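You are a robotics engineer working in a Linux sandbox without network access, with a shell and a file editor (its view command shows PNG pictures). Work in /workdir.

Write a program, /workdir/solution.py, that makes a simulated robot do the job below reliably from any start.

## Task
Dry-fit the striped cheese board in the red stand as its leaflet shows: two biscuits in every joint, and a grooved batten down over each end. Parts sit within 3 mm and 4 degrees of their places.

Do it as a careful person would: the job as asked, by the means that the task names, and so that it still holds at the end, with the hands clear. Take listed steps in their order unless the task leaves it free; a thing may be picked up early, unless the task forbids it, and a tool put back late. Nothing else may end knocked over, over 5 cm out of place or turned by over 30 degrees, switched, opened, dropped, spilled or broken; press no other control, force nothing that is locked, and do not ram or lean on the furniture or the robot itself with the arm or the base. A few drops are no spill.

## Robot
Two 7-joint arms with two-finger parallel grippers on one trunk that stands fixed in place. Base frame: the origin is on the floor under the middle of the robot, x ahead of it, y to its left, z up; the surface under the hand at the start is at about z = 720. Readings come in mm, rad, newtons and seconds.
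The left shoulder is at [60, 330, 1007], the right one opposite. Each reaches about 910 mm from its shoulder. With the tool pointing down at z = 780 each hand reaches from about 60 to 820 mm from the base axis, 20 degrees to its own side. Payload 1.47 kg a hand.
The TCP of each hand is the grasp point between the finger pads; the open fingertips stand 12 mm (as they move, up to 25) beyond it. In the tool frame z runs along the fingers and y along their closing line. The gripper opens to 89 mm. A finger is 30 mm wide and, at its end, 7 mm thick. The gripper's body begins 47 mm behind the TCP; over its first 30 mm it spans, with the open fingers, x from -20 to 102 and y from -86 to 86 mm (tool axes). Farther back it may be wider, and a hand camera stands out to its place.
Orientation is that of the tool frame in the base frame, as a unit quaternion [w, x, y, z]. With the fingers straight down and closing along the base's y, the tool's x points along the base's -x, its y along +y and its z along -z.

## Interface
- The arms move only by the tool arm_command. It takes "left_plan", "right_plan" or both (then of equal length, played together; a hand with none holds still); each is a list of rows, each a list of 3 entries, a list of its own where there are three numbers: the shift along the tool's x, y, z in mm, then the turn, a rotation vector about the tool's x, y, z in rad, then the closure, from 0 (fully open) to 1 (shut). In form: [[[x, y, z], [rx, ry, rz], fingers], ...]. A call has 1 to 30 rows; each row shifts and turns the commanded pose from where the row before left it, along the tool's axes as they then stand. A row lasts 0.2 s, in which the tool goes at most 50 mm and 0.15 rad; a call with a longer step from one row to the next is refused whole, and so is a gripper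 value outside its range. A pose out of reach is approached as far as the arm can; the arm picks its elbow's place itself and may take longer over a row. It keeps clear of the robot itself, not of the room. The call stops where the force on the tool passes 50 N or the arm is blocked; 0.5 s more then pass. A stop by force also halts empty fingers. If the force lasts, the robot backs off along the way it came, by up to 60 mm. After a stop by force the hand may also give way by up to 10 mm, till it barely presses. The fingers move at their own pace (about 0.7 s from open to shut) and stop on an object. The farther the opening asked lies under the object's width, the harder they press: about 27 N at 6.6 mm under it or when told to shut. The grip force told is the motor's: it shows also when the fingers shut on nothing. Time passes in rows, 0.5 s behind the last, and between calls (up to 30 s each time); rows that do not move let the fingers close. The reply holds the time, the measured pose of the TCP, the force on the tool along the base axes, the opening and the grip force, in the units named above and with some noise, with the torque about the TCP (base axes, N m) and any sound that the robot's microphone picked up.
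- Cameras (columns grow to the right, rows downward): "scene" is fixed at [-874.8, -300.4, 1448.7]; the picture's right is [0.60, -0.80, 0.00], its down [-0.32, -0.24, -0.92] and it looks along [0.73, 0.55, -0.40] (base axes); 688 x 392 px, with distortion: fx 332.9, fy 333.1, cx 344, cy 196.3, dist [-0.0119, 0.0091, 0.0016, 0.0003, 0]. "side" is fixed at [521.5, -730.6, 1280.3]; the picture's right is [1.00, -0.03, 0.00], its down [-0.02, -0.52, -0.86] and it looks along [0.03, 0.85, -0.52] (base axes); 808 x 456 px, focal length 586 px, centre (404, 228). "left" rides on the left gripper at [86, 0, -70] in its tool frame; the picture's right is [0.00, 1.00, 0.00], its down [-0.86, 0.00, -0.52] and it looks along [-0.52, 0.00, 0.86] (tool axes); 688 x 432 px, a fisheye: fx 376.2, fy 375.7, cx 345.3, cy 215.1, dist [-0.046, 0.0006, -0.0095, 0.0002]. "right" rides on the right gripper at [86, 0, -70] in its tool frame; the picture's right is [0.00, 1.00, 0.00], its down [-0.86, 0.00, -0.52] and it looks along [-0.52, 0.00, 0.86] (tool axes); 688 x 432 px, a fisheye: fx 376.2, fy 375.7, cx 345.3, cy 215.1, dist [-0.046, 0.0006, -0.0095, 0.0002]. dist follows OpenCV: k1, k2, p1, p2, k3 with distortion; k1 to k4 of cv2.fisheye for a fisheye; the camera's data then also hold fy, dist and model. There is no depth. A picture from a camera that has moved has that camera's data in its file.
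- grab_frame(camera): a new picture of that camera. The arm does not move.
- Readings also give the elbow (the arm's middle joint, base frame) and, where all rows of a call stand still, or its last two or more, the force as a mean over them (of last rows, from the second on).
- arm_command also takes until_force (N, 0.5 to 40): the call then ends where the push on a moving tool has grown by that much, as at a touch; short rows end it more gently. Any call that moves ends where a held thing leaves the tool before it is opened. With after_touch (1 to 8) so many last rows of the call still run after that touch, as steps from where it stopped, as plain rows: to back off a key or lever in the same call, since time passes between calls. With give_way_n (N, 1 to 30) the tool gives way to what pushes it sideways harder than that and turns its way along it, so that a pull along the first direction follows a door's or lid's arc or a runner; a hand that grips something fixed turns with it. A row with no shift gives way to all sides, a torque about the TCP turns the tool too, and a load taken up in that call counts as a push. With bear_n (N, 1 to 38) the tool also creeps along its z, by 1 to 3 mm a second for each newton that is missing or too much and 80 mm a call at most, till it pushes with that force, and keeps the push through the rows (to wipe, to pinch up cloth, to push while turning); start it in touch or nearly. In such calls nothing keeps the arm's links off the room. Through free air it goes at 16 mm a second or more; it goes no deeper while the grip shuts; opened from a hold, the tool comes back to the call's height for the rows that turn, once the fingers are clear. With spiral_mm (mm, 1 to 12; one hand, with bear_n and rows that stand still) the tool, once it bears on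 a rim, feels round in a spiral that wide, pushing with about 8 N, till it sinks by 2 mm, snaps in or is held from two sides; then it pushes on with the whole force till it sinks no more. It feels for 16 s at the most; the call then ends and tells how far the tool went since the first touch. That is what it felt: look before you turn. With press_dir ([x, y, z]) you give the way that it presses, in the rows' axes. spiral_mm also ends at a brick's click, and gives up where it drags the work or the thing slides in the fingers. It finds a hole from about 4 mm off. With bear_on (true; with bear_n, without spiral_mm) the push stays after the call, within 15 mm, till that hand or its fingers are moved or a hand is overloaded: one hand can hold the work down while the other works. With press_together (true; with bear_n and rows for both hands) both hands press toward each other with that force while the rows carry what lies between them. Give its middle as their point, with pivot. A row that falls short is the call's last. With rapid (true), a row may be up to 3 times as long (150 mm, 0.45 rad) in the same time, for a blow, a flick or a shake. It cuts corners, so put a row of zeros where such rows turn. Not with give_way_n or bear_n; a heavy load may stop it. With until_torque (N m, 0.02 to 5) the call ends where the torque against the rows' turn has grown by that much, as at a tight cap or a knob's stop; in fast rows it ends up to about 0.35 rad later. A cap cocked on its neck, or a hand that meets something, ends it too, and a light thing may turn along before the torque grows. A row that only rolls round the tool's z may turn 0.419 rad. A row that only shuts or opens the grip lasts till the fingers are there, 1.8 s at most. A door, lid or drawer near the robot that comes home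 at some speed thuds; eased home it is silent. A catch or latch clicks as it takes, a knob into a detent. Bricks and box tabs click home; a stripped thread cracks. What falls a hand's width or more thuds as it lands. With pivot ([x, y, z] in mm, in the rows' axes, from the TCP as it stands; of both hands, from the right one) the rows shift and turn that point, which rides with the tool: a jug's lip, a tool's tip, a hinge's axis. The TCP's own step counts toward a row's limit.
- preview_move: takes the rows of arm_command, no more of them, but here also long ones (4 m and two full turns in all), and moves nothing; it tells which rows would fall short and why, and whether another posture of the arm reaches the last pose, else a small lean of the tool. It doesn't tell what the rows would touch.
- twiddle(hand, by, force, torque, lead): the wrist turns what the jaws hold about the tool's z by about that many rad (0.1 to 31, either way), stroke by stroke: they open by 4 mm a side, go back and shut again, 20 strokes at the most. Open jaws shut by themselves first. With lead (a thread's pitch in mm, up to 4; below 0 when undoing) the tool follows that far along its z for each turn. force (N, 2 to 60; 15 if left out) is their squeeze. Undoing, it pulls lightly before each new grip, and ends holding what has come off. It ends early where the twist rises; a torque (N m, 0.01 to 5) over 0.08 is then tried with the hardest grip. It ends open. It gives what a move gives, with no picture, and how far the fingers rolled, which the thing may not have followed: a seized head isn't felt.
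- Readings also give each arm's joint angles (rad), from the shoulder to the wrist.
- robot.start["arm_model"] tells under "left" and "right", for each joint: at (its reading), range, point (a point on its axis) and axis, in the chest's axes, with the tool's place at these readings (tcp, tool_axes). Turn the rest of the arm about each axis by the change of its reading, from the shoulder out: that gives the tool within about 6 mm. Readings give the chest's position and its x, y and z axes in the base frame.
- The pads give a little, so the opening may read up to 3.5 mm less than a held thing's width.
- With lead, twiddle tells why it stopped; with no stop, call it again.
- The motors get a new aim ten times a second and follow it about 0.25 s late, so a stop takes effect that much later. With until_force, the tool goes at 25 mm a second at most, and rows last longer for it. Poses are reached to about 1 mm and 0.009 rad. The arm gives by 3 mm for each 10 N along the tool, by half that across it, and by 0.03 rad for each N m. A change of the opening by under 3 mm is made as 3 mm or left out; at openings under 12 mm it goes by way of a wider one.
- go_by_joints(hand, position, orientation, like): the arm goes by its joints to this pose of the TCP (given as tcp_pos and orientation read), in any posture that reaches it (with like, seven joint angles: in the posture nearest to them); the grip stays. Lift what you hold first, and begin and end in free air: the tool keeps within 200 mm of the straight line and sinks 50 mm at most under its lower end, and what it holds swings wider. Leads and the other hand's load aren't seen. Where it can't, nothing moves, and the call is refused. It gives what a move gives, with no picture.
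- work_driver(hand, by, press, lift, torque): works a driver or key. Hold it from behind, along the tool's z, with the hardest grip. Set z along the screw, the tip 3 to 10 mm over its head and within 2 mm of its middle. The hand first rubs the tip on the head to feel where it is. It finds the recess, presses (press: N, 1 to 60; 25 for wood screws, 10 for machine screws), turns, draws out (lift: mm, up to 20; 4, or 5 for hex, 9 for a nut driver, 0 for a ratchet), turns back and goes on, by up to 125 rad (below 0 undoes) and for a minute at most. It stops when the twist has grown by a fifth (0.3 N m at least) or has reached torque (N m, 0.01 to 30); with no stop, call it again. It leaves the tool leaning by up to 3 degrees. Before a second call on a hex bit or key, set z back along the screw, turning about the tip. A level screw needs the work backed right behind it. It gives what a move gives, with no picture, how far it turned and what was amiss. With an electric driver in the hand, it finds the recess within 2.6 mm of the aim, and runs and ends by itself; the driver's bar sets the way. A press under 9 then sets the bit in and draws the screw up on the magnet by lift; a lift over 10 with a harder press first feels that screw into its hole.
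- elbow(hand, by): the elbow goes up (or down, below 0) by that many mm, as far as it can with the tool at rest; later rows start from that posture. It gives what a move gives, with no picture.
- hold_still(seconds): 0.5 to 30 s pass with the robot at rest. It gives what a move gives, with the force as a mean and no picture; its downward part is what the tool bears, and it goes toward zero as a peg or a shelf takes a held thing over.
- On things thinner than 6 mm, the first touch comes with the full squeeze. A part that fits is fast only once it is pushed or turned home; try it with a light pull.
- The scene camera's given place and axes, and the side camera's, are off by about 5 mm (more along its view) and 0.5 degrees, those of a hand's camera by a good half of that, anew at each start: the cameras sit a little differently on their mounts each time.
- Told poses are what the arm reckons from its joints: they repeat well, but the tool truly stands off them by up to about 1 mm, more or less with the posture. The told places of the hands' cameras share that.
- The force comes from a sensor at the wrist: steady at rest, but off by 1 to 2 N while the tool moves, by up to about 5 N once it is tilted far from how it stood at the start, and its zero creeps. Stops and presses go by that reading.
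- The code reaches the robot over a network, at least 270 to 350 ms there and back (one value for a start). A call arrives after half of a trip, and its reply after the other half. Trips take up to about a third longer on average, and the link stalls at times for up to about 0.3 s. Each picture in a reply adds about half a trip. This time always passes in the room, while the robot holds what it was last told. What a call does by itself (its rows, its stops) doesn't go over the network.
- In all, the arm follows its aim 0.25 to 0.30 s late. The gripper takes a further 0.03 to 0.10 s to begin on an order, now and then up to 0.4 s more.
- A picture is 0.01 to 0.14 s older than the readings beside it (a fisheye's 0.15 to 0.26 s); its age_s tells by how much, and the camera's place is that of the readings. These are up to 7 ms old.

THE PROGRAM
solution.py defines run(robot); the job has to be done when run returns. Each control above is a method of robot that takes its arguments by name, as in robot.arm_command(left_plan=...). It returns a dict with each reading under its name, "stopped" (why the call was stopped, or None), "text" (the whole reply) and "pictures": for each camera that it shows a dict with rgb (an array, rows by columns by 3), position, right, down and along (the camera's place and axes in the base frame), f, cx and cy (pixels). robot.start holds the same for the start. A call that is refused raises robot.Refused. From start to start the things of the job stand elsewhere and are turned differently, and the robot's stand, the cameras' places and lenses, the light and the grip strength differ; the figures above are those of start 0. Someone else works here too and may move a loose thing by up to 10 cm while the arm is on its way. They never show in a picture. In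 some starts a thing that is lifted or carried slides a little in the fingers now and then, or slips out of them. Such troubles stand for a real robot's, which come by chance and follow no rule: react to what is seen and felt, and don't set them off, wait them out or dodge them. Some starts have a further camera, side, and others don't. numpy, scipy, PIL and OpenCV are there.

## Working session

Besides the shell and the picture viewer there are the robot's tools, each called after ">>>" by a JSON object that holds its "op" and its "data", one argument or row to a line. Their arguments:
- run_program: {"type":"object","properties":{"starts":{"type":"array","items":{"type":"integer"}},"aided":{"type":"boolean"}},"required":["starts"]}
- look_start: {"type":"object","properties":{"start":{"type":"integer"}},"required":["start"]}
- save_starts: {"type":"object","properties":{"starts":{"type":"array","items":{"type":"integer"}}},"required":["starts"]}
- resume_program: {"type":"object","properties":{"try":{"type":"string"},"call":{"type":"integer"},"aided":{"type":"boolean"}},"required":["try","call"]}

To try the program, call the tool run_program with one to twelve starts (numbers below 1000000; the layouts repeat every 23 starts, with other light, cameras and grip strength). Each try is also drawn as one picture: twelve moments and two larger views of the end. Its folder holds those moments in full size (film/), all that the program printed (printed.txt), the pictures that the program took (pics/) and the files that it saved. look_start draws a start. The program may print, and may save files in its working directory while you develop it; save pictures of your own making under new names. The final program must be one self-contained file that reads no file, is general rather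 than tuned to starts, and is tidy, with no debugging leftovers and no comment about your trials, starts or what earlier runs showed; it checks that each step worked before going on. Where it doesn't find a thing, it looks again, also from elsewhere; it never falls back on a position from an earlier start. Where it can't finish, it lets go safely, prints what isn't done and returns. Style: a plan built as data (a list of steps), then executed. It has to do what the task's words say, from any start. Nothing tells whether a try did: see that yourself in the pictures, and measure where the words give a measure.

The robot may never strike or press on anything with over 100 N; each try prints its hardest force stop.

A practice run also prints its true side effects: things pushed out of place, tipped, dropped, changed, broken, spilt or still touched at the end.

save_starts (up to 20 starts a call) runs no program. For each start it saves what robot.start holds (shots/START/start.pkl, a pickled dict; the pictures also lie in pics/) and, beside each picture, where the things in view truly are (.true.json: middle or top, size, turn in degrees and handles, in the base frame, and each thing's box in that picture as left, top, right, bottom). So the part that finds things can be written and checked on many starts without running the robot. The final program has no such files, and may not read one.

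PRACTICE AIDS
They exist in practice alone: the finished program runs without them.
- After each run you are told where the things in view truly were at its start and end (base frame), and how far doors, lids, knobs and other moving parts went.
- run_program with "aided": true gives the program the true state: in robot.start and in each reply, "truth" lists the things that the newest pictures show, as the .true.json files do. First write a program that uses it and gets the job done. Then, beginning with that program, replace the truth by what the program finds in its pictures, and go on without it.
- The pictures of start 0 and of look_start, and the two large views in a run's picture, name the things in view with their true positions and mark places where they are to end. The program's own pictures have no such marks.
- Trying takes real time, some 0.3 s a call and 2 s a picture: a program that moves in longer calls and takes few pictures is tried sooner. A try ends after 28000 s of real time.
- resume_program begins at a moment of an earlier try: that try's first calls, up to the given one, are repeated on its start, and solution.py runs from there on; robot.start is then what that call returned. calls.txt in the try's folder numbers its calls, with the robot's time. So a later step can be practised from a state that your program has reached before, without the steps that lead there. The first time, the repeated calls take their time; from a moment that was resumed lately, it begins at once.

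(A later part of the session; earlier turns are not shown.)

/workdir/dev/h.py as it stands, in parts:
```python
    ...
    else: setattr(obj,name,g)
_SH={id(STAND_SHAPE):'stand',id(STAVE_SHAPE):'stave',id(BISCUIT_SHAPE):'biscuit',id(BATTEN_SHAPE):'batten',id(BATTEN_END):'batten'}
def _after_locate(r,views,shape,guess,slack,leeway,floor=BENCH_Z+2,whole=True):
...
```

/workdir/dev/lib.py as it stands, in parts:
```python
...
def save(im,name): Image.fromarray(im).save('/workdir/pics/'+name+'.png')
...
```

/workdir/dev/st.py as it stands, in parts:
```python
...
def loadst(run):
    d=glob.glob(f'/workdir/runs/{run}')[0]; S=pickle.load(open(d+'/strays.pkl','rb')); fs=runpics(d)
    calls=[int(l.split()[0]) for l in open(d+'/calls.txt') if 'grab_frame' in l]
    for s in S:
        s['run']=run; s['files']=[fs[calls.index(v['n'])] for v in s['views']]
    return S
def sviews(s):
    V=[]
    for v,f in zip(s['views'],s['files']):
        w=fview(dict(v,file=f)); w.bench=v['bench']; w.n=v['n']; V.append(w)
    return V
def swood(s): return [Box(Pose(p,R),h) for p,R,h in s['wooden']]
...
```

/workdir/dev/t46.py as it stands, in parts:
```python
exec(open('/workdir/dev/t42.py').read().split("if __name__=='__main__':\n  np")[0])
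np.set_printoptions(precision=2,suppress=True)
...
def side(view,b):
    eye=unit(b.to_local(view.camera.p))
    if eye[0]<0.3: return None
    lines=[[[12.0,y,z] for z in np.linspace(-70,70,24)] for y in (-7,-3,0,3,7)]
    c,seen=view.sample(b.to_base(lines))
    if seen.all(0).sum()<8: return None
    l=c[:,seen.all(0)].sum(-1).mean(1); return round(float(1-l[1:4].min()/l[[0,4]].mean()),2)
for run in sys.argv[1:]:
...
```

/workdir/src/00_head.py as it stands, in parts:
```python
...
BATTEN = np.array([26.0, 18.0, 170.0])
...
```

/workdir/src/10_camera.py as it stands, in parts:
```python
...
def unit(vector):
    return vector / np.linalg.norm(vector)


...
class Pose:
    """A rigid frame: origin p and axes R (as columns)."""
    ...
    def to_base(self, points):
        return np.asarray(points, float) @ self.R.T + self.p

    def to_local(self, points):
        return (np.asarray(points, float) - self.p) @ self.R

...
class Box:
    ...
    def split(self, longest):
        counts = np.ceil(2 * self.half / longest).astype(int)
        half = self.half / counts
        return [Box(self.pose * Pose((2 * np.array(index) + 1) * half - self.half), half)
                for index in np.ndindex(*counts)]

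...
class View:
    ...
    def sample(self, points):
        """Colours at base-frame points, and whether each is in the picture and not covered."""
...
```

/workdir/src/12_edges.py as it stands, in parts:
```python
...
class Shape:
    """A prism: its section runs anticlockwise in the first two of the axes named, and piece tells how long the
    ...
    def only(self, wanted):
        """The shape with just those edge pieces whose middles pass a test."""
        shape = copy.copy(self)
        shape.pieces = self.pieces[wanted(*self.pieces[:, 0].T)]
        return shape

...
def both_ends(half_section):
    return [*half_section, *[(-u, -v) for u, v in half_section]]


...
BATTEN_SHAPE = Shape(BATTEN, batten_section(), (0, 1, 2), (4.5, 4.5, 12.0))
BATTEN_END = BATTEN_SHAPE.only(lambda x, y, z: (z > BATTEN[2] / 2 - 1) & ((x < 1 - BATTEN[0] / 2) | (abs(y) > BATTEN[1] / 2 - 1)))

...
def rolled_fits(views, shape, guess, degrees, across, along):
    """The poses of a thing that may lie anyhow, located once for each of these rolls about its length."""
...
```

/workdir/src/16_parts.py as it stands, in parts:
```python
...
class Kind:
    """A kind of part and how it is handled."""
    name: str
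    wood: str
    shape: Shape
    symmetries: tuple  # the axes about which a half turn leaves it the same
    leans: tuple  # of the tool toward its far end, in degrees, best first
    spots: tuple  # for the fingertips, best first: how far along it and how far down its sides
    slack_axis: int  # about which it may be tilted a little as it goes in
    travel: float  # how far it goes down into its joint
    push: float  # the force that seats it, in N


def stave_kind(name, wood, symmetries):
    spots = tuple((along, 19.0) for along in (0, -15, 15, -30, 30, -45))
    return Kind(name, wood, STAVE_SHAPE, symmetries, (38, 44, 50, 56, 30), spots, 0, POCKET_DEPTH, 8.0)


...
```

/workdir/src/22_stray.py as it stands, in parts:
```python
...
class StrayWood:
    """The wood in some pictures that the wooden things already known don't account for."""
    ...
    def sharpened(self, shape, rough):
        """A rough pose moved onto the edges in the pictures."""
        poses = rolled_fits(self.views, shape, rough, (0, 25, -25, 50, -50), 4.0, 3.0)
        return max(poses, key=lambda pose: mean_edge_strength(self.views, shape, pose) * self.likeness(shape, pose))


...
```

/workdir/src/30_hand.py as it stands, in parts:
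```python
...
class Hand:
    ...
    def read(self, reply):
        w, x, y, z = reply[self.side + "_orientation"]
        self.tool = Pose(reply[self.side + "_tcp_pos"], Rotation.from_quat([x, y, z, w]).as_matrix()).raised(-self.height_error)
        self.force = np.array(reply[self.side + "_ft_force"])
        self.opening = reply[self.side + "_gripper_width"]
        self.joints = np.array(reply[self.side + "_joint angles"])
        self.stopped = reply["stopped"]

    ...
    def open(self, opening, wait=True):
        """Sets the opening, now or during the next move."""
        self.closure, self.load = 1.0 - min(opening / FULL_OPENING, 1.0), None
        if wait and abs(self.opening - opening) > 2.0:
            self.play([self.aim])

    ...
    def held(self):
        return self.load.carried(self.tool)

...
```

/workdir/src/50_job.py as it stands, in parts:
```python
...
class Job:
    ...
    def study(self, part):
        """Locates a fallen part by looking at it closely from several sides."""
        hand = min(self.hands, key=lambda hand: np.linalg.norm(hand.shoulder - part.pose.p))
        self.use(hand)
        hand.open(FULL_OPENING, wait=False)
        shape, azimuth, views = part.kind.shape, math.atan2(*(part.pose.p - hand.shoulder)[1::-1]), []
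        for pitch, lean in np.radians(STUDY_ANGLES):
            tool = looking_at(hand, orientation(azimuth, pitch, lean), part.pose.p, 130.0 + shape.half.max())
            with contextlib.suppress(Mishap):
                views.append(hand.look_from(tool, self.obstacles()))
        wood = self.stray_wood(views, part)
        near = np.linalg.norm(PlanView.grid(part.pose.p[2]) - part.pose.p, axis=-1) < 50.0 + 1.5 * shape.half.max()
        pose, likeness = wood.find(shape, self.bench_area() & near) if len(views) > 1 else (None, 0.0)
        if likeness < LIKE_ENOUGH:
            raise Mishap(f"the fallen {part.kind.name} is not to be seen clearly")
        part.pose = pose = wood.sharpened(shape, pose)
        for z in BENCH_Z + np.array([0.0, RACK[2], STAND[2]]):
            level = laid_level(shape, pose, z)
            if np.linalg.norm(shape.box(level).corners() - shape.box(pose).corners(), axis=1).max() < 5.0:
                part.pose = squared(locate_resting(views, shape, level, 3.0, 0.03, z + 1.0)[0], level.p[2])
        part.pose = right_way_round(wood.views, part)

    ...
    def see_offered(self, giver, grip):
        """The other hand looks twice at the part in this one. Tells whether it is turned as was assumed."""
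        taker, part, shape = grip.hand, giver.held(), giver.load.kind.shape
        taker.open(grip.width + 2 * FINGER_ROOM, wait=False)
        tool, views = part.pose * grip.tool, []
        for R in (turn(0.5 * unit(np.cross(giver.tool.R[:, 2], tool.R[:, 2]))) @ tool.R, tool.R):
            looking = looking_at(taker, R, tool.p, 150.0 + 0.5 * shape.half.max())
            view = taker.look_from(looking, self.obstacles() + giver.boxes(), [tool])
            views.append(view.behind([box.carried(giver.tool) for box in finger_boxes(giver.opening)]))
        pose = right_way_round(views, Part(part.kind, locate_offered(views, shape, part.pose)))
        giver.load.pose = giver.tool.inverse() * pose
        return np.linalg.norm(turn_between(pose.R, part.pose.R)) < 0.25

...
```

```bash
cd /workdir; cat src/30_hand.py; cat dev/t42.py; cat dev/t28.py | head -40
```

```text
# ---------------------------------------------------------------- moving a hand

FINGERS_DOWN = np.diag([1.0, -1.0, -1.0])
ROW_SHIFT, ROW_TURN, MOST_ROWS = 42.0, 0.14, 30
WIDE_BERTH, RUN_UP = 15.0, 45.0
REST_POSTURE = np.array([-0.1, 0.0, -0.1, 2.02, 0.0, 0.89, -0.2])  # the upper arm stands upright
FRESH_POSTURES = np.array([[-0.1, -0.3, -0.1, 2.15, 0.0, 0.89, -0.2], [0.7, -0.4, -0.9, 2.15, -0.3, 0.9, 0.0],
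                           [-0.9, -0.4, 0.7, 2.15, 0.3, 0.9, -0.4]])  # elbow up, out and in


class Mishap(Exception):
    """Something went otherwise than planned; the step may be tried again."""


def orientation(azimuth, pitch, lean):
    """Fingers down and the camera toward the azimuth; then pitched sideways, and leant to point under the camera."""
    return Rotation.from_euler("ZXY", [azimuth, pitch, -lean]).as_matrix() @ FINGERS_DOWN


def stance_of(tool, azimuth_near):
    """A tool pose as position, azimuth, pitch and lean."""
    azimuth, pitch, lean = Rotation.from_matrix(tool.R @ FINGERS_DOWN).as_euler("ZXY")
    return np.array([*tool.p, azimuth_near + math.remainder(azimuth - azimuth_near, math.tau), pitch, -lean])


def backed_off(tool, by=RUN_UP):
    return tool * Pose([0, 0, -by])


def between_pads(pose):
    """A pose in tool axes, centred and squared as the closing fingers leave it."""
    across = pose.R[:, np.abs(pose.R[1]).argmax()]
    return Pose(pose.p * [1, 0, 1], turn(np.cross(across * np.sign(across[1]), [0, 1, 0])) @ pose.R)


class Hull:
    """Points over the gripper and its load, in tool axes, each with the room that it needs."""

    def __init__(self, opening, load=None):
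        fingers = finger_boxes(opening)
        groups = [(fingers[:6], 6.0, 1.5), (fingers[6:], 14.0, 4.0), (BODY, 22.0, 6.0), ([load.box] if load else [], 8.0, 1.0)]
        clouds = [(box.points(spacing), room) for boxes, spacing, room in groups for box in boxes]
        self.points = np.concatenate([points for points, _ in clouds])
        self.room = np.concatenate([np.full(len(points), room) for points, room in clouds])


class Hand:
    """One arm with its gripper and camera."""

    def __init__(self, robot, side):
        self.robot, self.side = robot, side
        self.mirror = 1.0 if side == "left" else -1.0
        self.shoulder = SHOULDER * [1, self.mirror, 1]
        self.arm, self.mount, self.bench = Arm(robot.start, side), NOMINAL_MOUNT, None
        self.rest = self.arm.place(REST_POSTURE)[0]
        self.closure, self.load, self.grip_width, self.origin = 0.0, None, 0.0, None
        self.height_error = 0.0  # of the readings
        self.read(robot.start)
        self.aim = self.tool
        self.azimuth = stance_of(self.tool, self.mirror * self.joints[6])[3]

    def read(self, reply):
        w, x, y, z = reply[self.side + "_orientation"]
        self.tool = Pose(reply[self.side + "_tcp_pos"], Rotation.from_quat([x, y, z, w]).as_matrix()).raised(-self.height_error)
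        self.force = np.array(reply[self.side + "_ft_force"])
        self.opening = reply[self.side + "_gripper_width"]
        self.joints = np.array(reply[self.side + "_joint angles"])
        self.stopped = reply["stopped"]

    def allow_for(self, height_error):
        self.height_error += height_error
        self.tool, self.aim = self.tool.raised(-height_error), self.aim.raised(-height_error)

    # Room and reach

    def stretch(self, tool):
        wrist = tool.to_local(self.shoulder) + [0, 0, WRIST_BEHIND]
        return math.hypot(math.hypot(wrist[0], wrist[1]) - WRIST_OFFSET, wrist[2])

    def within_reach(self, tool):
        """The pose, drawn in toward the shoulder as far as it has to be."""
        while self.stretch(tool) > MOST_STRETCH:
            inward = (self.shoulder - tool.to_base([0, 0, -WRIST_BEHIND])) * [1, 1, 0.2]
            tool = tool.shifted(2.0 * inward / np.linalg.norm(inward))
        return tool

    def clearance(self, tool, hull, obstacles):
        """The least room to spare between the bench or an obstacle and the gripper, its load or the forearm."""
        wrist = tool.to_base([0, 0, -WRIST_BEHIND])
        points = np.concatenate([tool.to_base(hull.points), wrist + np.outer([0.1, 0.2, 0.3], self.shoulder - wrist)])
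        room = np.concatenate([hull.room, [55.0] * 3])
        least = min(WIDE_BERTH, np.min(points[:, 2] - room) - BENCH_Z)
        for box in obstacles:
            near = np.abs(points - box.pose.p).max(1) < np.linalg.norm(box.half) + room + WIDE_BERTH
            if near.any():
                least = min(least, np.min(box.distance(points[near]) - room[near]))
        return least

    def boxes(self):
        """The gripper and its load as obstacles for the other hand."""
        return [box.carried(self.tool) for box in BODY + finger_boxes(self.opening) + ([self.load.box] if self.load else [])]

    # Moves

    def play(self, poses, step=ROW_SHIFT, **options):
        """Takes the tool through the poses. A pose given twice makes it stand still for a row."""
        rows = []
        for pose in poses:
            start, spin = self.aim, Rotation.from_matrix(self.aim.R.T @ pose.R).as_rotvec()
            count = max(1, math.ceil(max(np.linalg.norm(pose.p - start.p) / step, np.linalg.norm(spin) / ROW_TURN)))
            for k in range(1, count + 1):
                rows.append([self.aim.to_local(self.aim.p + (pose.p - start.p) / count).tolist(),
                             (spin / count).tolist(), self.closure])
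                self.aim = Pose(start.p + (pose.p - start.p) * k / count, start.R @ turn(spin * k / count))
            self.azimuth = stance_of(pose, self.azimuth)[3]
        for first in range(0, len(rows), MOST_ROWS):
            self.read(self.robot.arm_command(**{self.side + "_plan": rows[first:first + MOST_ROWS]}, **options))
            if self.stopped:
                break
        if self.stopped or self.miss(self.aim) > 5.0:
            self.aim = self.tool
        self.check_load()

    def miss(self, goal):
        """How far the fingers, or the ends of a stave in them, are from where they should be."""
        return np.linalg.norm(goal.p - self.tool.p) + 60.0 * np.linalg.norm(turn_between(goal.R, self.tool.R))

    def check_load(self):
        if self.load and self.closure == 1.0 and self.opening < 0.5 * self.grip_width:
            name, self.load = self.load.kind.name, None
            raise Mishap(f"the {name} has left the {self.side} hand")

    def routes(self, start, end):
        """Ways between two stances, two poses to a row: straight, or up, across and down at growing heights."""
        ways = [[start, end]]
        for lift in (0, 30, 60, 100, 150, 210):
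            height = max(start[2], end[2]) + lift
            ways.append([start, *[np.where(np.arange(6) == 2, height, s) for s in (start, end)], end])
        for way in ways:
            legs = []
            for a, b in zip(way, way[1:]):
                rows = max(np.linalg.norm(b[:3] - a[:3]) / ROW_SHIFT, np.linalg.norm(b[3:] - a[3:]) / ROW_TURN)
                if rows > 1e-3:
                    stances = np.linspace(a, b, 2 * math.ceil(rows * 1.02) + 1)[1:]
                    legs.append([self.within_reach(Pose(s[:3], orientation(*s[3:]))) for s in stances])
            yield legs

    def way(self, start, azimuth, goal, obstacles):
        """The rows of the lowest way between two poses that gives the obstacles a wide berth."""
        hull = Hull(self.opening, self.load)
        ends = [(end.p, self.clearance(end, hull, obstacles)) for end in (start, goal)]
        best, best_spare = None, -np.inf
        for legs in self.routes(stance_of(start, azimuth), stance_of(goal, -0.4 * self.mirror)):
            spare = 0.0
            for pose in itertools.chain(*legs):
                wanted = min(WIDE_BERTH, *[room + 0.3 * np.linalg.norm(pose.p - p) for p, room in ends]) - 1.0
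                room = self.clearance(pose, hull, obstacles)
                spare = min(spare, room - wanted if room > min(0.0, ends[0][1] - 0.5) else -np.inf)
                if spare <= best_spare:
                    break
            if spare > best_spare:
                best, best_spare = legs, spare
            if spare == 0.0:
                break
        if best is None:
            raise Mishap(f"the {self.side} hand has no clear way")
        return [pose for leg in best for pose in (*leg[1::2], leg[-1])] + [goal]

    def ease(self, joints, poses):
        """0 if the arm gets cramped on its way through the poses, 1 if it does on its way back to rest, else 2."""
        joints = self.arm.follow(joints, poses)
        if joints is None:
            return 0
        home = next(self.routes(stance_of(poses[-1], -0.4 * self.mirror), stance_of(self.rest, 0.0)))
        joints = self.arm.follow(joints, itertools.chain(*home))
        return 1 if joints is None or joints[5] < 0 else 2

    def can_take(self, tool, load, obstacles):
        """Whether the hand can bring a load to this pose with ease and with room all round."""
        if self.stretch(tool) > EASY_STRETCH or self.clearance(tool, Hull(STAVE[2], load), obstacles) < WIDE_BERTH:
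            return False
        way = next(self.routes(stance_of(self.rest, 0.0), stance_of(tool, -0.4 * self.mirror)))
        return self.ease(FRESH_POSTURES[0], list(itertools.chain(*way))) == 2

    def travel(self, goal, obstacles, then=()):
        """Goes to a pose, from which it can then go through further ones. Where the arm would get cramped, it first
        takes a fresh posture."""
        goal = self.within_reach(goal)
        way, fresh = self.way(self.aim, self.azimuth, goal, obstacles), None
        best = self.ease(self.joints, [*way, *then])
        for posture in FRESH_POSTURES:
            if best < 2:
                ease = self.ease(posture, [*self.way(self.arm.place(posture)[0], 0.0, goal, obstacles), *then])
                best, fresh = (ease, posture) if ease > best else (best, fresh)
        if fresh is not None:
            self.take_posture(fresh, obstacles)
            way = self.way(self.aim, self.azimuth, goal, obstacles)
        self.play(way)
        if self.miss(goal) > 6.0:
            raise Mishap(f"the {self.side} hand did not arrive ({self.stopped or 'out of reach'})")

    def retire(self, obstacles):
        """Goes to its rest. Where it is hemmed in, it first backs out."""
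        try:
            way = self.way(self.aim, self.azimuth, self.rest, obstacles)
        except Mishap:
            self.play([self.within_reach(backed_off(self.aim))], 12.0)
            way = self.way(self.aim, self.azimuth, self.rest, obstacles)
        self.play(way)

    def take_posture(self, joints, obstacles):
        """Unwinds the arm, by way of its rest. If the robot finds no way from there, the arm stays as it is."""
        self.retire(obstacles)
        tool = self.arm.place(joints)[0]
        x, y, z, w = Rotation.from_matrix(tool.R).as_quat().tolist()
        with contextlib.suppress(self.robot.Refused):
            self.read(self.robot.elbow(hand=self.side, by=100.0))
            self.read(self.robot.go_by_joints(hand=self.side, position=tool.raised(self.height_error).p.tolist(),
                                              orientation=[w, x, y, z], like=joints.tolist()))
            self.aim = tool if self.miss(tool) < 5.0 else self.tool
        self.check_load()

    def settle(self, goal, away, tolerance=0.7):
        """Goes to a nearby pose closely. Tiny moves stall in the joints, so each correction backs away first."""
        self.play([goal] * 3)
        for _ in range(2):
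            if self.miss(goal) > tolerance:
                self.aim = self.tool
                self.play([goal.shifted(away * 10.0), goal, goal, goal])

    def feel(self, goal, force, step=4.0):
        """Goes to a pose slowly, and stops at a touch."""
        self.play([goal], step, until_force=force)
        return bool(self.stopped)

    def open(self, opening, wait=True):
        """Sets the opening, now or during the next move."""
        self.closure, self.load = 1.0 - min(opening / FULL_OPENING, 1.0), None
        if wait and abs(self.opening - opening) > 2.0:
            self.play([self.aim])

    def shut(self, part, width):
        """Grips a part, given in the base frame, across this width."""
        self.closure = 1.0
        self.play([self.aim])
        if not -3.5 < self.opening - width < 2.0 or self.opening < 1.5:
            raise Mishap(f"the {self.side} hand did not get the {part.kind.name} (opening {self.opening:.1f})")
        self.load, self.grip_width = Part(part.kind, between_pads(self.tool.inverse() * part.pose)), width

    def held(self):
        return self.load.carried(self.tool)

    # Pictures

    def look_from(self, tool, obstacles, then=()):
        """A view from this tool pose, or from as far above it as there is room."""
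        hull = Hull(self.opening, self.load)
        poses = (self.within_reach(tool.raised(height)) for height in range(0, 100, 8))
        self.travel(next((pose for pose in poses if self.clearance(pose, hull, obstacles) > 3.0), tool), obstacles, then)
        return self.view()

    def picture(self):
        return self.robot.grab_frame(camera=self.side)["pictures"][self.side]

    def view(self, picture=None, tool=None):
        """A new view, or that of a picture taken earlier from this tool pose."""
        picture, tool = picture or self.picture(), tool or self.tool
        fingers = [box.grown(0.7).carried(tool) for box in finger_boxes(self.opening)]
        return View(picture, tool * self.mount, self.bench).behind(fingers)


exec(open('/workdir/dev/st.py').read().split("if __name__=='__main__':\n    S=loadst")[0])
import time
def truth(run,s,p):
    T=pickle.load(open(f'/workdir/runs/{run}/truth.pkl','rb')); out=[]
    for v in s['views']:
        t=T[v['n']] or []; t=t.get('things',t) if isinstance(t,dict) else t
        out+=[x for x in t if s['shape'] in x.get('name','') and 'centre' in x]
    return min(out,key=lambda t:np.linalg.norm(t['centre']-p)) if out else None
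def err(pose,t):
    tilt=np.degrees(np.arccos(abs(pose.R[2,2]))); tt=min(t['tilt'],180-t['tilt'])
    return '%s t%+3d y%+3d'%((pose.p-t['centre']).round(1),tilt-tt,(np.degrees(pose.yaw)-t['yaw']+90)%180-90)
def sharp2(w,shape,pose,floor=0.0):
    ax=shape.half.argmax(); L=np.arange(3)==ax; fits=[]
    for roll in np.radians((0,25,-25,50,-50)):
        g=pose*Pose(R=turn(L*roll))
        g,_=locate(w.views,shape,g,[*np.where(L,0,4),*np.where(L,.2,0)],[1,1,1,.05,.05,.05],floor)
        g,q=locate(w.views,shape,g,[*np.where(L,3,0),*np.where(L,0,3/shape.half.max())],[2,2,2,.1,.1,.1],floor)
        fits.append((g,edge_strength(w.views,shape,g,floor)/sum(len(shape.edges(v,g,floor)) for v in w.views),w.likeness(shape,g)))
    return fits
if __name__=='__main__':
  np.set_printoptions(precision=1,suppress=True)
  for run in sys.argv[1:]:
    last=None
    for s in loadst(run):
        if s['tag']!='sharp' or len(s['views'])<3: continue
        t=truth(run,s,s['pose'][0])
        if t is None or (t['tilt']%90==0 and last==t['tilt']): continue
        last=t['tilt']
        w=StrayWood(sviews(s),swood(s)); shape=SH[s['shape']]; t0=time.time(); F=sharp2(w,shape,Pose(*s['guess']))
        b=max(F,key=lambda f:f[1]); c=max(F,key=lambda f:f[1]*f[2])
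        print(run[:3],s['call'],t['tilt'],'old',err(Pose(*s['pose']),t),'| edge',err(b[0],t),'%.2f %.2f'%b[1:],'| both',err(c[0],t) if c is not b else '=','%.1fs'%(time.time()-t0))
__name__='x'
exec(open('/workdir/dev/fits.py').read())
def views_of(run,calls_):
    d='/workdir/runs/'+run; fs=runpics(d)
    calls=[int(l.split()[0]) for l in open(d+'/calls.txt') if 'grab_frame' in l]
    M={s:calibrate_mount([loadpic(f) for f in sel])[0] for s,sel in(('left',fs[:2]),('right',fs[2:4]))}
    V=[]
    for n in calls_:
        f=fs[calls.index(n)]; p=loadpic(f); tool=told(p)*NOMINAL_MOUNT.inverse()
        v=mkview(p,tool,M['left' if 'left' in f else 'right'],88.8); v.bench=PlanView(v).bench; V.append(v)
    return V
steps=leaflet_steps()
for run,calls,y0,n,shape,extra in (('016_start33',[297,299,303,305,307,309,312,314],0,14,BATTEN_SHAPE,[]),('016_start29',[476,478,482,484,486,488,491,493],0,11,BISCUIT_SHAPE,[Part(TOP_STAVE,Pose.level([685,313,737],0.05)).box,*[Part(GROOVED_BATTEN,Pose.level([x,-310,811],1.57)).box for x in (730,800)]])):
    V=views_of(run,calls); st=Pose.level([725,y0,730],math.pi/2)
    wooden=[s.part.carried(st).box for s in steps[:n]]+extra+[Box(Pose([765,y0-310,733]),HOLDER/2)]
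    bare=Survey(views_of(run,[4,6,9,11])).bare; area=cv2.morphologyEx(bare.astype(np.uint8),cv2.MORPH_CLOSE,np.ones((41,41),np.uint8))>0
    for VV in (V[:4],V):
        t=time.time(); W=StrayWood(VV,wooden); L=W.lumps(area); print([(len(l),l.mean(0).round().tolist()) for l in L],time.time()-t)
        p,q=W.find(shape,area); print(run,q,p and (p.p,p.R.round(2).tolist()),time.time()-t)
```

```bash
cd /workdir; cat > /tmp/e1.py <<'EOF'
import re
def sub(path, a, b, n=1):
    s=open(path).read(); assert s.count(a)==n, (path, a, s.count(a)); open(path,'w').write(s.replace(a,b))
EOF
cat > /tmp/e2.py <<'EOF'
exec(open('/tmp/e1.py').read())
sub('src/12_edges.py','''BATTEN_END = BATTEN_SHAPE.only(''','''BATTEN_OUTLINE = Shape(BATTEN, both_ends([BATTEN[:2] * (0.5, -0.5), BATTEN[:2] / 2]), (0, 1, 2), (4.5, 4.5, 12.0))
BATTEN_END = BATTEN_SHAPE.only(''')
sub('src/16_parts.py','''    push: float  # the force that seats it, in N
''','''    push: float  # the force that seats it, in N

    @property
    def outline(self):
        """Its shape without what tells its sides apart."""
        return BATTEN_OUTLINE if self.shape is BATTEN_SHAPE else self.shape
''')
sub('src/22_stray.py','''        poses = rolled_fits(self.views, shape, rough, (0, 25, -25, 50, -50), 4.0, 3.0)
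''','''        rolls = (0, 22, -22, 45, -45, 67, -67, 90) if shape is BATTEN_OUTLINE else (0, 25, -25, 50, -50)
        poses = rolled_fits(self.views, shape, rough, rolls, 4.0, 3.0)
''')
sub('src/50_job.py','''shape, azimuth, views = part.kind.shape, math.atan2''','''shape, azimuth, views = part.kind.outline, math.atan2''')
sub('src/50_job.py','''grip.hand, giver.held(), giver.load.kind.shape''','''grip.hand, giver.held(), giver.load.kind.outline''')
sub('dev/h.py',"id(BATTEN_END):'batten'","id(BATTEN_END):'batten',id(BATTEN_OUTLINE):'batten'")
EOF
python3 /tmp/e2.py; dev/build.sh; cat dev/st.py | head -30; cat dev/fits.py | head -30
sed -i "s/return round(float(1-l\[1:4\].min()\/l\[\[0,4\]\].mean()),2)/return (round(float(eye[0]),2),round(float(1-l[1:4].min()\/l[[0,4]].mean()),2))/; s/if eye\[0\]<0.3/if eye[0]<0.15/" dev/t46.py; ls -d runs/023*; python3 dev/t46.py $(ls runs | grep 023_) 2>&1 | cut -c1-260
```

```text
# dev/st.py RUN call : overlays of stray records
exec(open('/workdir/dev/fits.py').read().split("if __name__")[0])
def loadst(run):
    d=glob.glob(f'/workdir/runs/{run}')[0]; S=pickle.load(open(d+'/strays.pkl','rb')); fs=runpics(d)
    calls=[int(l.split()[0]) for l in open(d+'/calls.txt') if 'grab_frame' in l]
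    for s in S:
        s['run']=run; s['files']=[fs[calls.index(v['n'])] for v in s['views']]
    return S
def sviews(s):
    V=[]
    for v,f in zip(s['views'],s['files']):
        w=fview(dict(v,file=f)); w.bench=v['bench']; w.n=v['n']; V.append(w)
    return V
def swood(s): return [Box(Pose(p,R),h) for p,R,h in s['wooden']]
def sheet(V,shape,pose,S=2,W=400,H=400):
    ims=[crop(draw(v,pose,shape,s=S,floor=0),v,pose.p,S,W,H) for v in V]
    return hst(ims) if len(ims)<=4 else np.vstack([hst(ims[:4]),hst((ims[4:]+ims)[:4])])
if __name__=='__main__':
    S=loadst(sys.argv[1]); rows=[]
    for c in sys.argv[2:]:
        s=[s for s in S if s['call']==int(c)][-1]
        rows.append(sheet(sviews(s),SH[s['shape']],Pose(*s['pose']),int(os.environ.get('S',2)),int(os.environ.get('W',400)),int(os.environ.get('H',400))))
    w=max(r.shape[1] for r in rows); save(np.vstack([np.pad(r,((0,0),(0,w-r.shape[1]),(0,0))) for r in rows]),'a')
# dev/fits.py RUN i j ... : overlays of logged fits ; importable helpers
exec(open('/workdir/dev/env.py').read())
SH={'stand':STAND_SHAPE,'stave':STAVE_SHAPE,'biscuit':BISCUIT_SHAPE,'batten':BATTEN_SHAPE}
def loadfits(run):
    d=glob.glob(f'/workdir/runs/{run}')[0]; F=pickle.load(open(d+'/fits.pkl','rb')); fs=runpics(d)
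    calls=[int(l.split()[0]) for l in open(d+'/calls.txt') if 'grab_frame' in l]
    for f in F:
        f['file']=fs[calls.index(f['n'])] if f['n'] in calls else None
    return F
def fview(f):
    v=View(loadpic(f['file']),Pose(*f['cam'])); 
    if 'clear' in f: c=cv2.imdecode(f['clear'],0).astype(np.float32); v.clear=np.where(c==255,np.inf,2*c).astype(np.float32)
    else: v.clear=np.where(np.unpackbits(f['hidden']).reshape(v.clear.shape),80,np.inf).astype(np.float32)
    return v
def crop(im,v,p,s,w=600,h=700):
    u=v.project(p)*s; x=int(np.clip(u[0]-w/2,0,im.shape[1]-w)); y=int(np.clip(u[1]-h/2,0,max(0,im.shape[0]-h))); return im[y:y+h,x:x+w]
def overlay(F,n,s=2,w=500,h=860):
    im=None
    for f in F:
        if f['n']==n:
            v=fview(f); im=draw(v,Pose(*f['pose']),SH[f['shape']],im,s=s,floor=f['floor']); p=f['pose'][0]
    im=crop(im,v,p,s,w,h).copy(); cv2.putText(im,str(n),(5,20),0,.7,(255,255,0),2); return im
if __name__=='__main__':
    F=loadfits(sys.argv[1]); s=int(os.environ.get('S',2))
    save(hst([overlay(F,int(n),s,int(os.environ.get('W',450)),int(os.environ.get('H',860))) for n in sys.argv[2:]]),'a')
runs/023_start2
runs/023_start7
runs/023_start8
runs/023_start9
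start2 238 sharp [ 0.1  0.2 -0.4] [-1.    0.01 -0.  ] 3s [[None, None, None, None], [(0.91, 0.55), (0.9, 0.77), (0.96, 0.62), (0.9, 0.74)]] ['2.7', '2.3']
start2 259 sharp [-0.2  0.  -1. ] [ 1.   -0.01 -0.  ] 4s [[(0.92, 0.48), (0.89, 0.69), (0.96, 0.51), (0.9, 0.81)], [None, None, None, None]] ['2.6', '3.1']
start2 355 sharp [ 0.3 -0.1 -1.1] [ 1. -0.  0.] 3s [[(0.91, -0.05), (0.9, 0.03), (1.0, -0.01), (0.94, -0.06)], [None, None, None, None]] ['0.7', '1.0']
start2 369 sharp [ 0.3 -0.6 -0.7] [ 0.01 -1.   -0.  ] 3s [[None, None, None, None], [(0.66, 0.07), (0.32, 0.37), (0.15, 0.22), (0.57, 0.21)]] ['0.9', '2.3']
start2 386 sharp [-0.3 -0.4 -0.6] [-0.01 -1.   -0.  ] 3s [[(0.39, 0.38), None, None, None], [None, None, None, None]] ['0.9', '0.2']
start2 397 offer [ 0.2 -0.8 -1.6] [-0.07 -0.32  0.95] 0s [[None, None], [(0.29, 0.88), (0.21, 0.73)]] ['0.6', '7.2']
start2 403 offer [ 1.6 -0.5 -1.3] [-0.66  0.62  0.42] 0s [[None, None], [(0.3, -0.09), (0.22, -0.05)]] ['3.1', '1.3']
start7 59 sharp [ 0.   0.5 -0.3] [ 0. -1. -0.] 3s [[None, None, (0.28, 0.36), None], [(0.38, 0.38), (0.18, 0.18), None, None]] ['0.9', '1.5']
start7 70 offer [-0.7  0.4 -1.7] [-0.45  0.5   0.74] 0s [[None, None], [(0.46, 0.01), (0.37, -0.01)]] ['2.2', '1.2']
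start8 61 sharp [ 0.   0.4 -0.4] [ 0.97 -0.01  0.25] 4s [[(0.88, 0.62), (0.98, 0.47), (0.93, 0.69), (0.75, 0.5)], [None, None, None, None]] ['3.1', '1.5']
start8 81 sharp [-0.9 -0.1 -0.9] [-1. -0.  0.] 3s [[None, None, None, None], [(0.92, 0.67), (0.9, 0.66), (0.96, 0.73), (0.9, 0.59)]] ['0.7', '1.9']
start9 113 sharp [-0.2  0.3 -0.7] [-0. -1. -0.] 4s [[None, None, (0.27, 0.64), None], [(0.38, 0.3), (0.2, 0.27), None, None]] ['0.4', '1.0']
start9 127 offer [0.3 0.  0.2] [-0.08  0.49 -0.87] 0s [[None, None], [(0.22, 0.83), (0.2, 0.73)]] ['0.0', '0.0']
```

```bash
cd /workdir; cat > dev/t47.py <<'EOF'
exec(open('/workdir/dev/t42.py').read().split("if __name__=='__main__':\n  np")[0])
np.set_printoptions(precision=2,suppress=True)
rows=[]
for run,call in (('023_start7',59),('023_start9',113),('023_start2',369),('023_start2',386)):
    s=[s for s in loadst(run) if s['call']==call and s['tag']=='sharp'][0]
    V=sviews(s); w=StrayWood(V,swood(s)); b=w.sharpened(BATTEN_OUTLINE,Pose(*s['guess']))
    row=[]
    for v in V:
        eye=unit(b.to_local(v.camera.p)); x=12.5*np.sign(eye[0])
        g=np.stack(np.meshgrid([x],np.linspace(-13,13,79),np.linspace(-80,80,240),indexing='ij'),-1)[0]
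        c,seen=v.sample(b.to_base(g)); im=np.clip(c*1.3,0,255).astype(np.uint8).copy(); cv2.putText(im,'%.2f'%eye[0],(2,12),0,.45,(255,255,0),1)
        row.append(np.pad(im,((2,2),(2,2),(0,0))))
    rows.append(np.hstack(row))
save(np.vstack(rows),'a')
EOF
python3 dev/t47.py
```

```text
(no output)
```

View /workdir/pics/a.png

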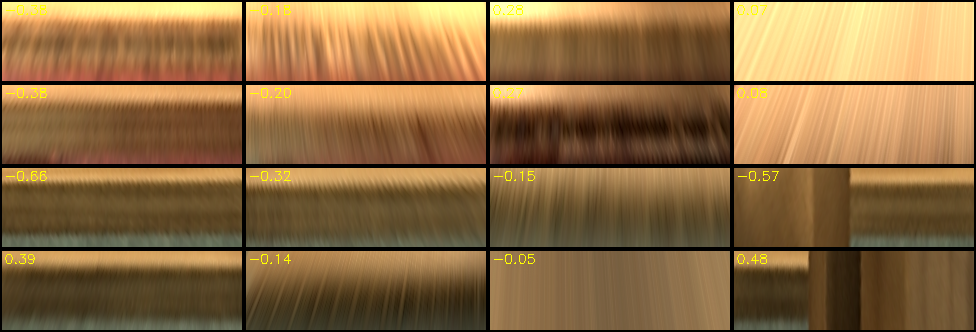

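```bash
cd /workdir; sed -i "s/l\[\[0,4\]\].mean()/l[[0,4]].min()/" dev/t46.py; python3 dev/t46.py $(ls runs | grep 023_) 2>&1 | cut -c1-200 | sed 's/None/-/g'
```

```text
start2 238 sharp [ 0.1  0.2 -0.4] [-1.    0.01 -0.  ] 3s [[-, -, -, -], [(0.91, 0.52), (0.9, 0.77), (0.96, 0.61), (0.9, 0.73)]] ['2.7', '2.3']
start2 259 sharp [-0.2  0.  -1. ] [ 1.   -0.01 -0.  ] 4s [[(0.92, 0.45), (0.89, 0.67), (0.96, 0.47), (0.9, 0.8)], [-, -, -, -]] ['2.6', '3.1']
start2 355 sharp [ 0.3 -0.1 -1.1] [ 1. -0.  0.] 3s [[(0.91, -0.07), (0.9, -0.03), (1.0, -0.03), (0.94, -0.06)], [-, -, -, -]] ['0.7', '1.0']
start2 369 sharp [ 0.3 -0.6 -0.7] [ 0.01 -1.   -0.  ] 3s [[-, -, -, -], [(0.66, -0.04), (0.32, 0.06), (0.15, -0.16), (0.57, -0.03)]] ['0.9', '2.3']
start2 386 sharp [-0.3 -0.4 -0.6] [-0.01 -1.   -0.  ] 3s [[(0.39, 0.03), -, -, -], [-, -, -, -]] ['0.9', '0.2']
start2 397 offer [ 0.2 -0.8 -1.6] [-0.07 -0.32  0.95] 0s [[-, -], [(0.29, 0.87), (0.21, 0.71)]] ['0.6', '7.2']
start2 403 offer [ 1.6 -0.5 -1.3] [-0.66  0.62  0.42] 0s [[-, -], [(0.3, -0.16), (0.22, -0.06)]] ['3.1', '1.3']
start7 59 sharp [ 0.   0.5 -0.3] [ 0. -1. -0.] 4s [[-, -, (0.28, 0.02), -], [(0.38, 0.14), (0.18, -0.06), -, -]] ['0.9', '1.5']
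start7 70 offer [-0.7  0.4 -1.7] [-0.45  0.5   0.74] 0s [[-, -], [(0.46, 0.0), (0.37, -0.03)]] ['2.2', '1.2']
start8 61 sharp [ 0.   0.4 -0.4] [ 0.97 -0.01  0.25] 4s [[(0.88, 0.6), (0.98, 0.44), (0.93, 0.65), (0.75, 0.47)], [-, -, -, -]] ['3.1', '1.5']
start8 81 sharp [-0.9 -0.1 -0.9] [-1. -0.  0.] 4s [[-, -, -, -], [(0.92, 0.66), (0.9, 0.65), (0.96, 0.71), (0.9, 0.56)]] ['0.7', '1.9']
start9 113 sharp [-0.2  0.3 -0.7] [-0. -1. -0.] 4s [[-, -, (0.27, 0.33), -], [(0.38, 0.02), (0.2, -0.09), -, -]] ['0.4', '1.0']
start9 127 offer [0.3 0.  0.2] [-0.08  0.49 -0.87] 0s [[-, -], [(0.22, 0.81), (0.2, 0.73)]] ['0.0', '0.0']
```

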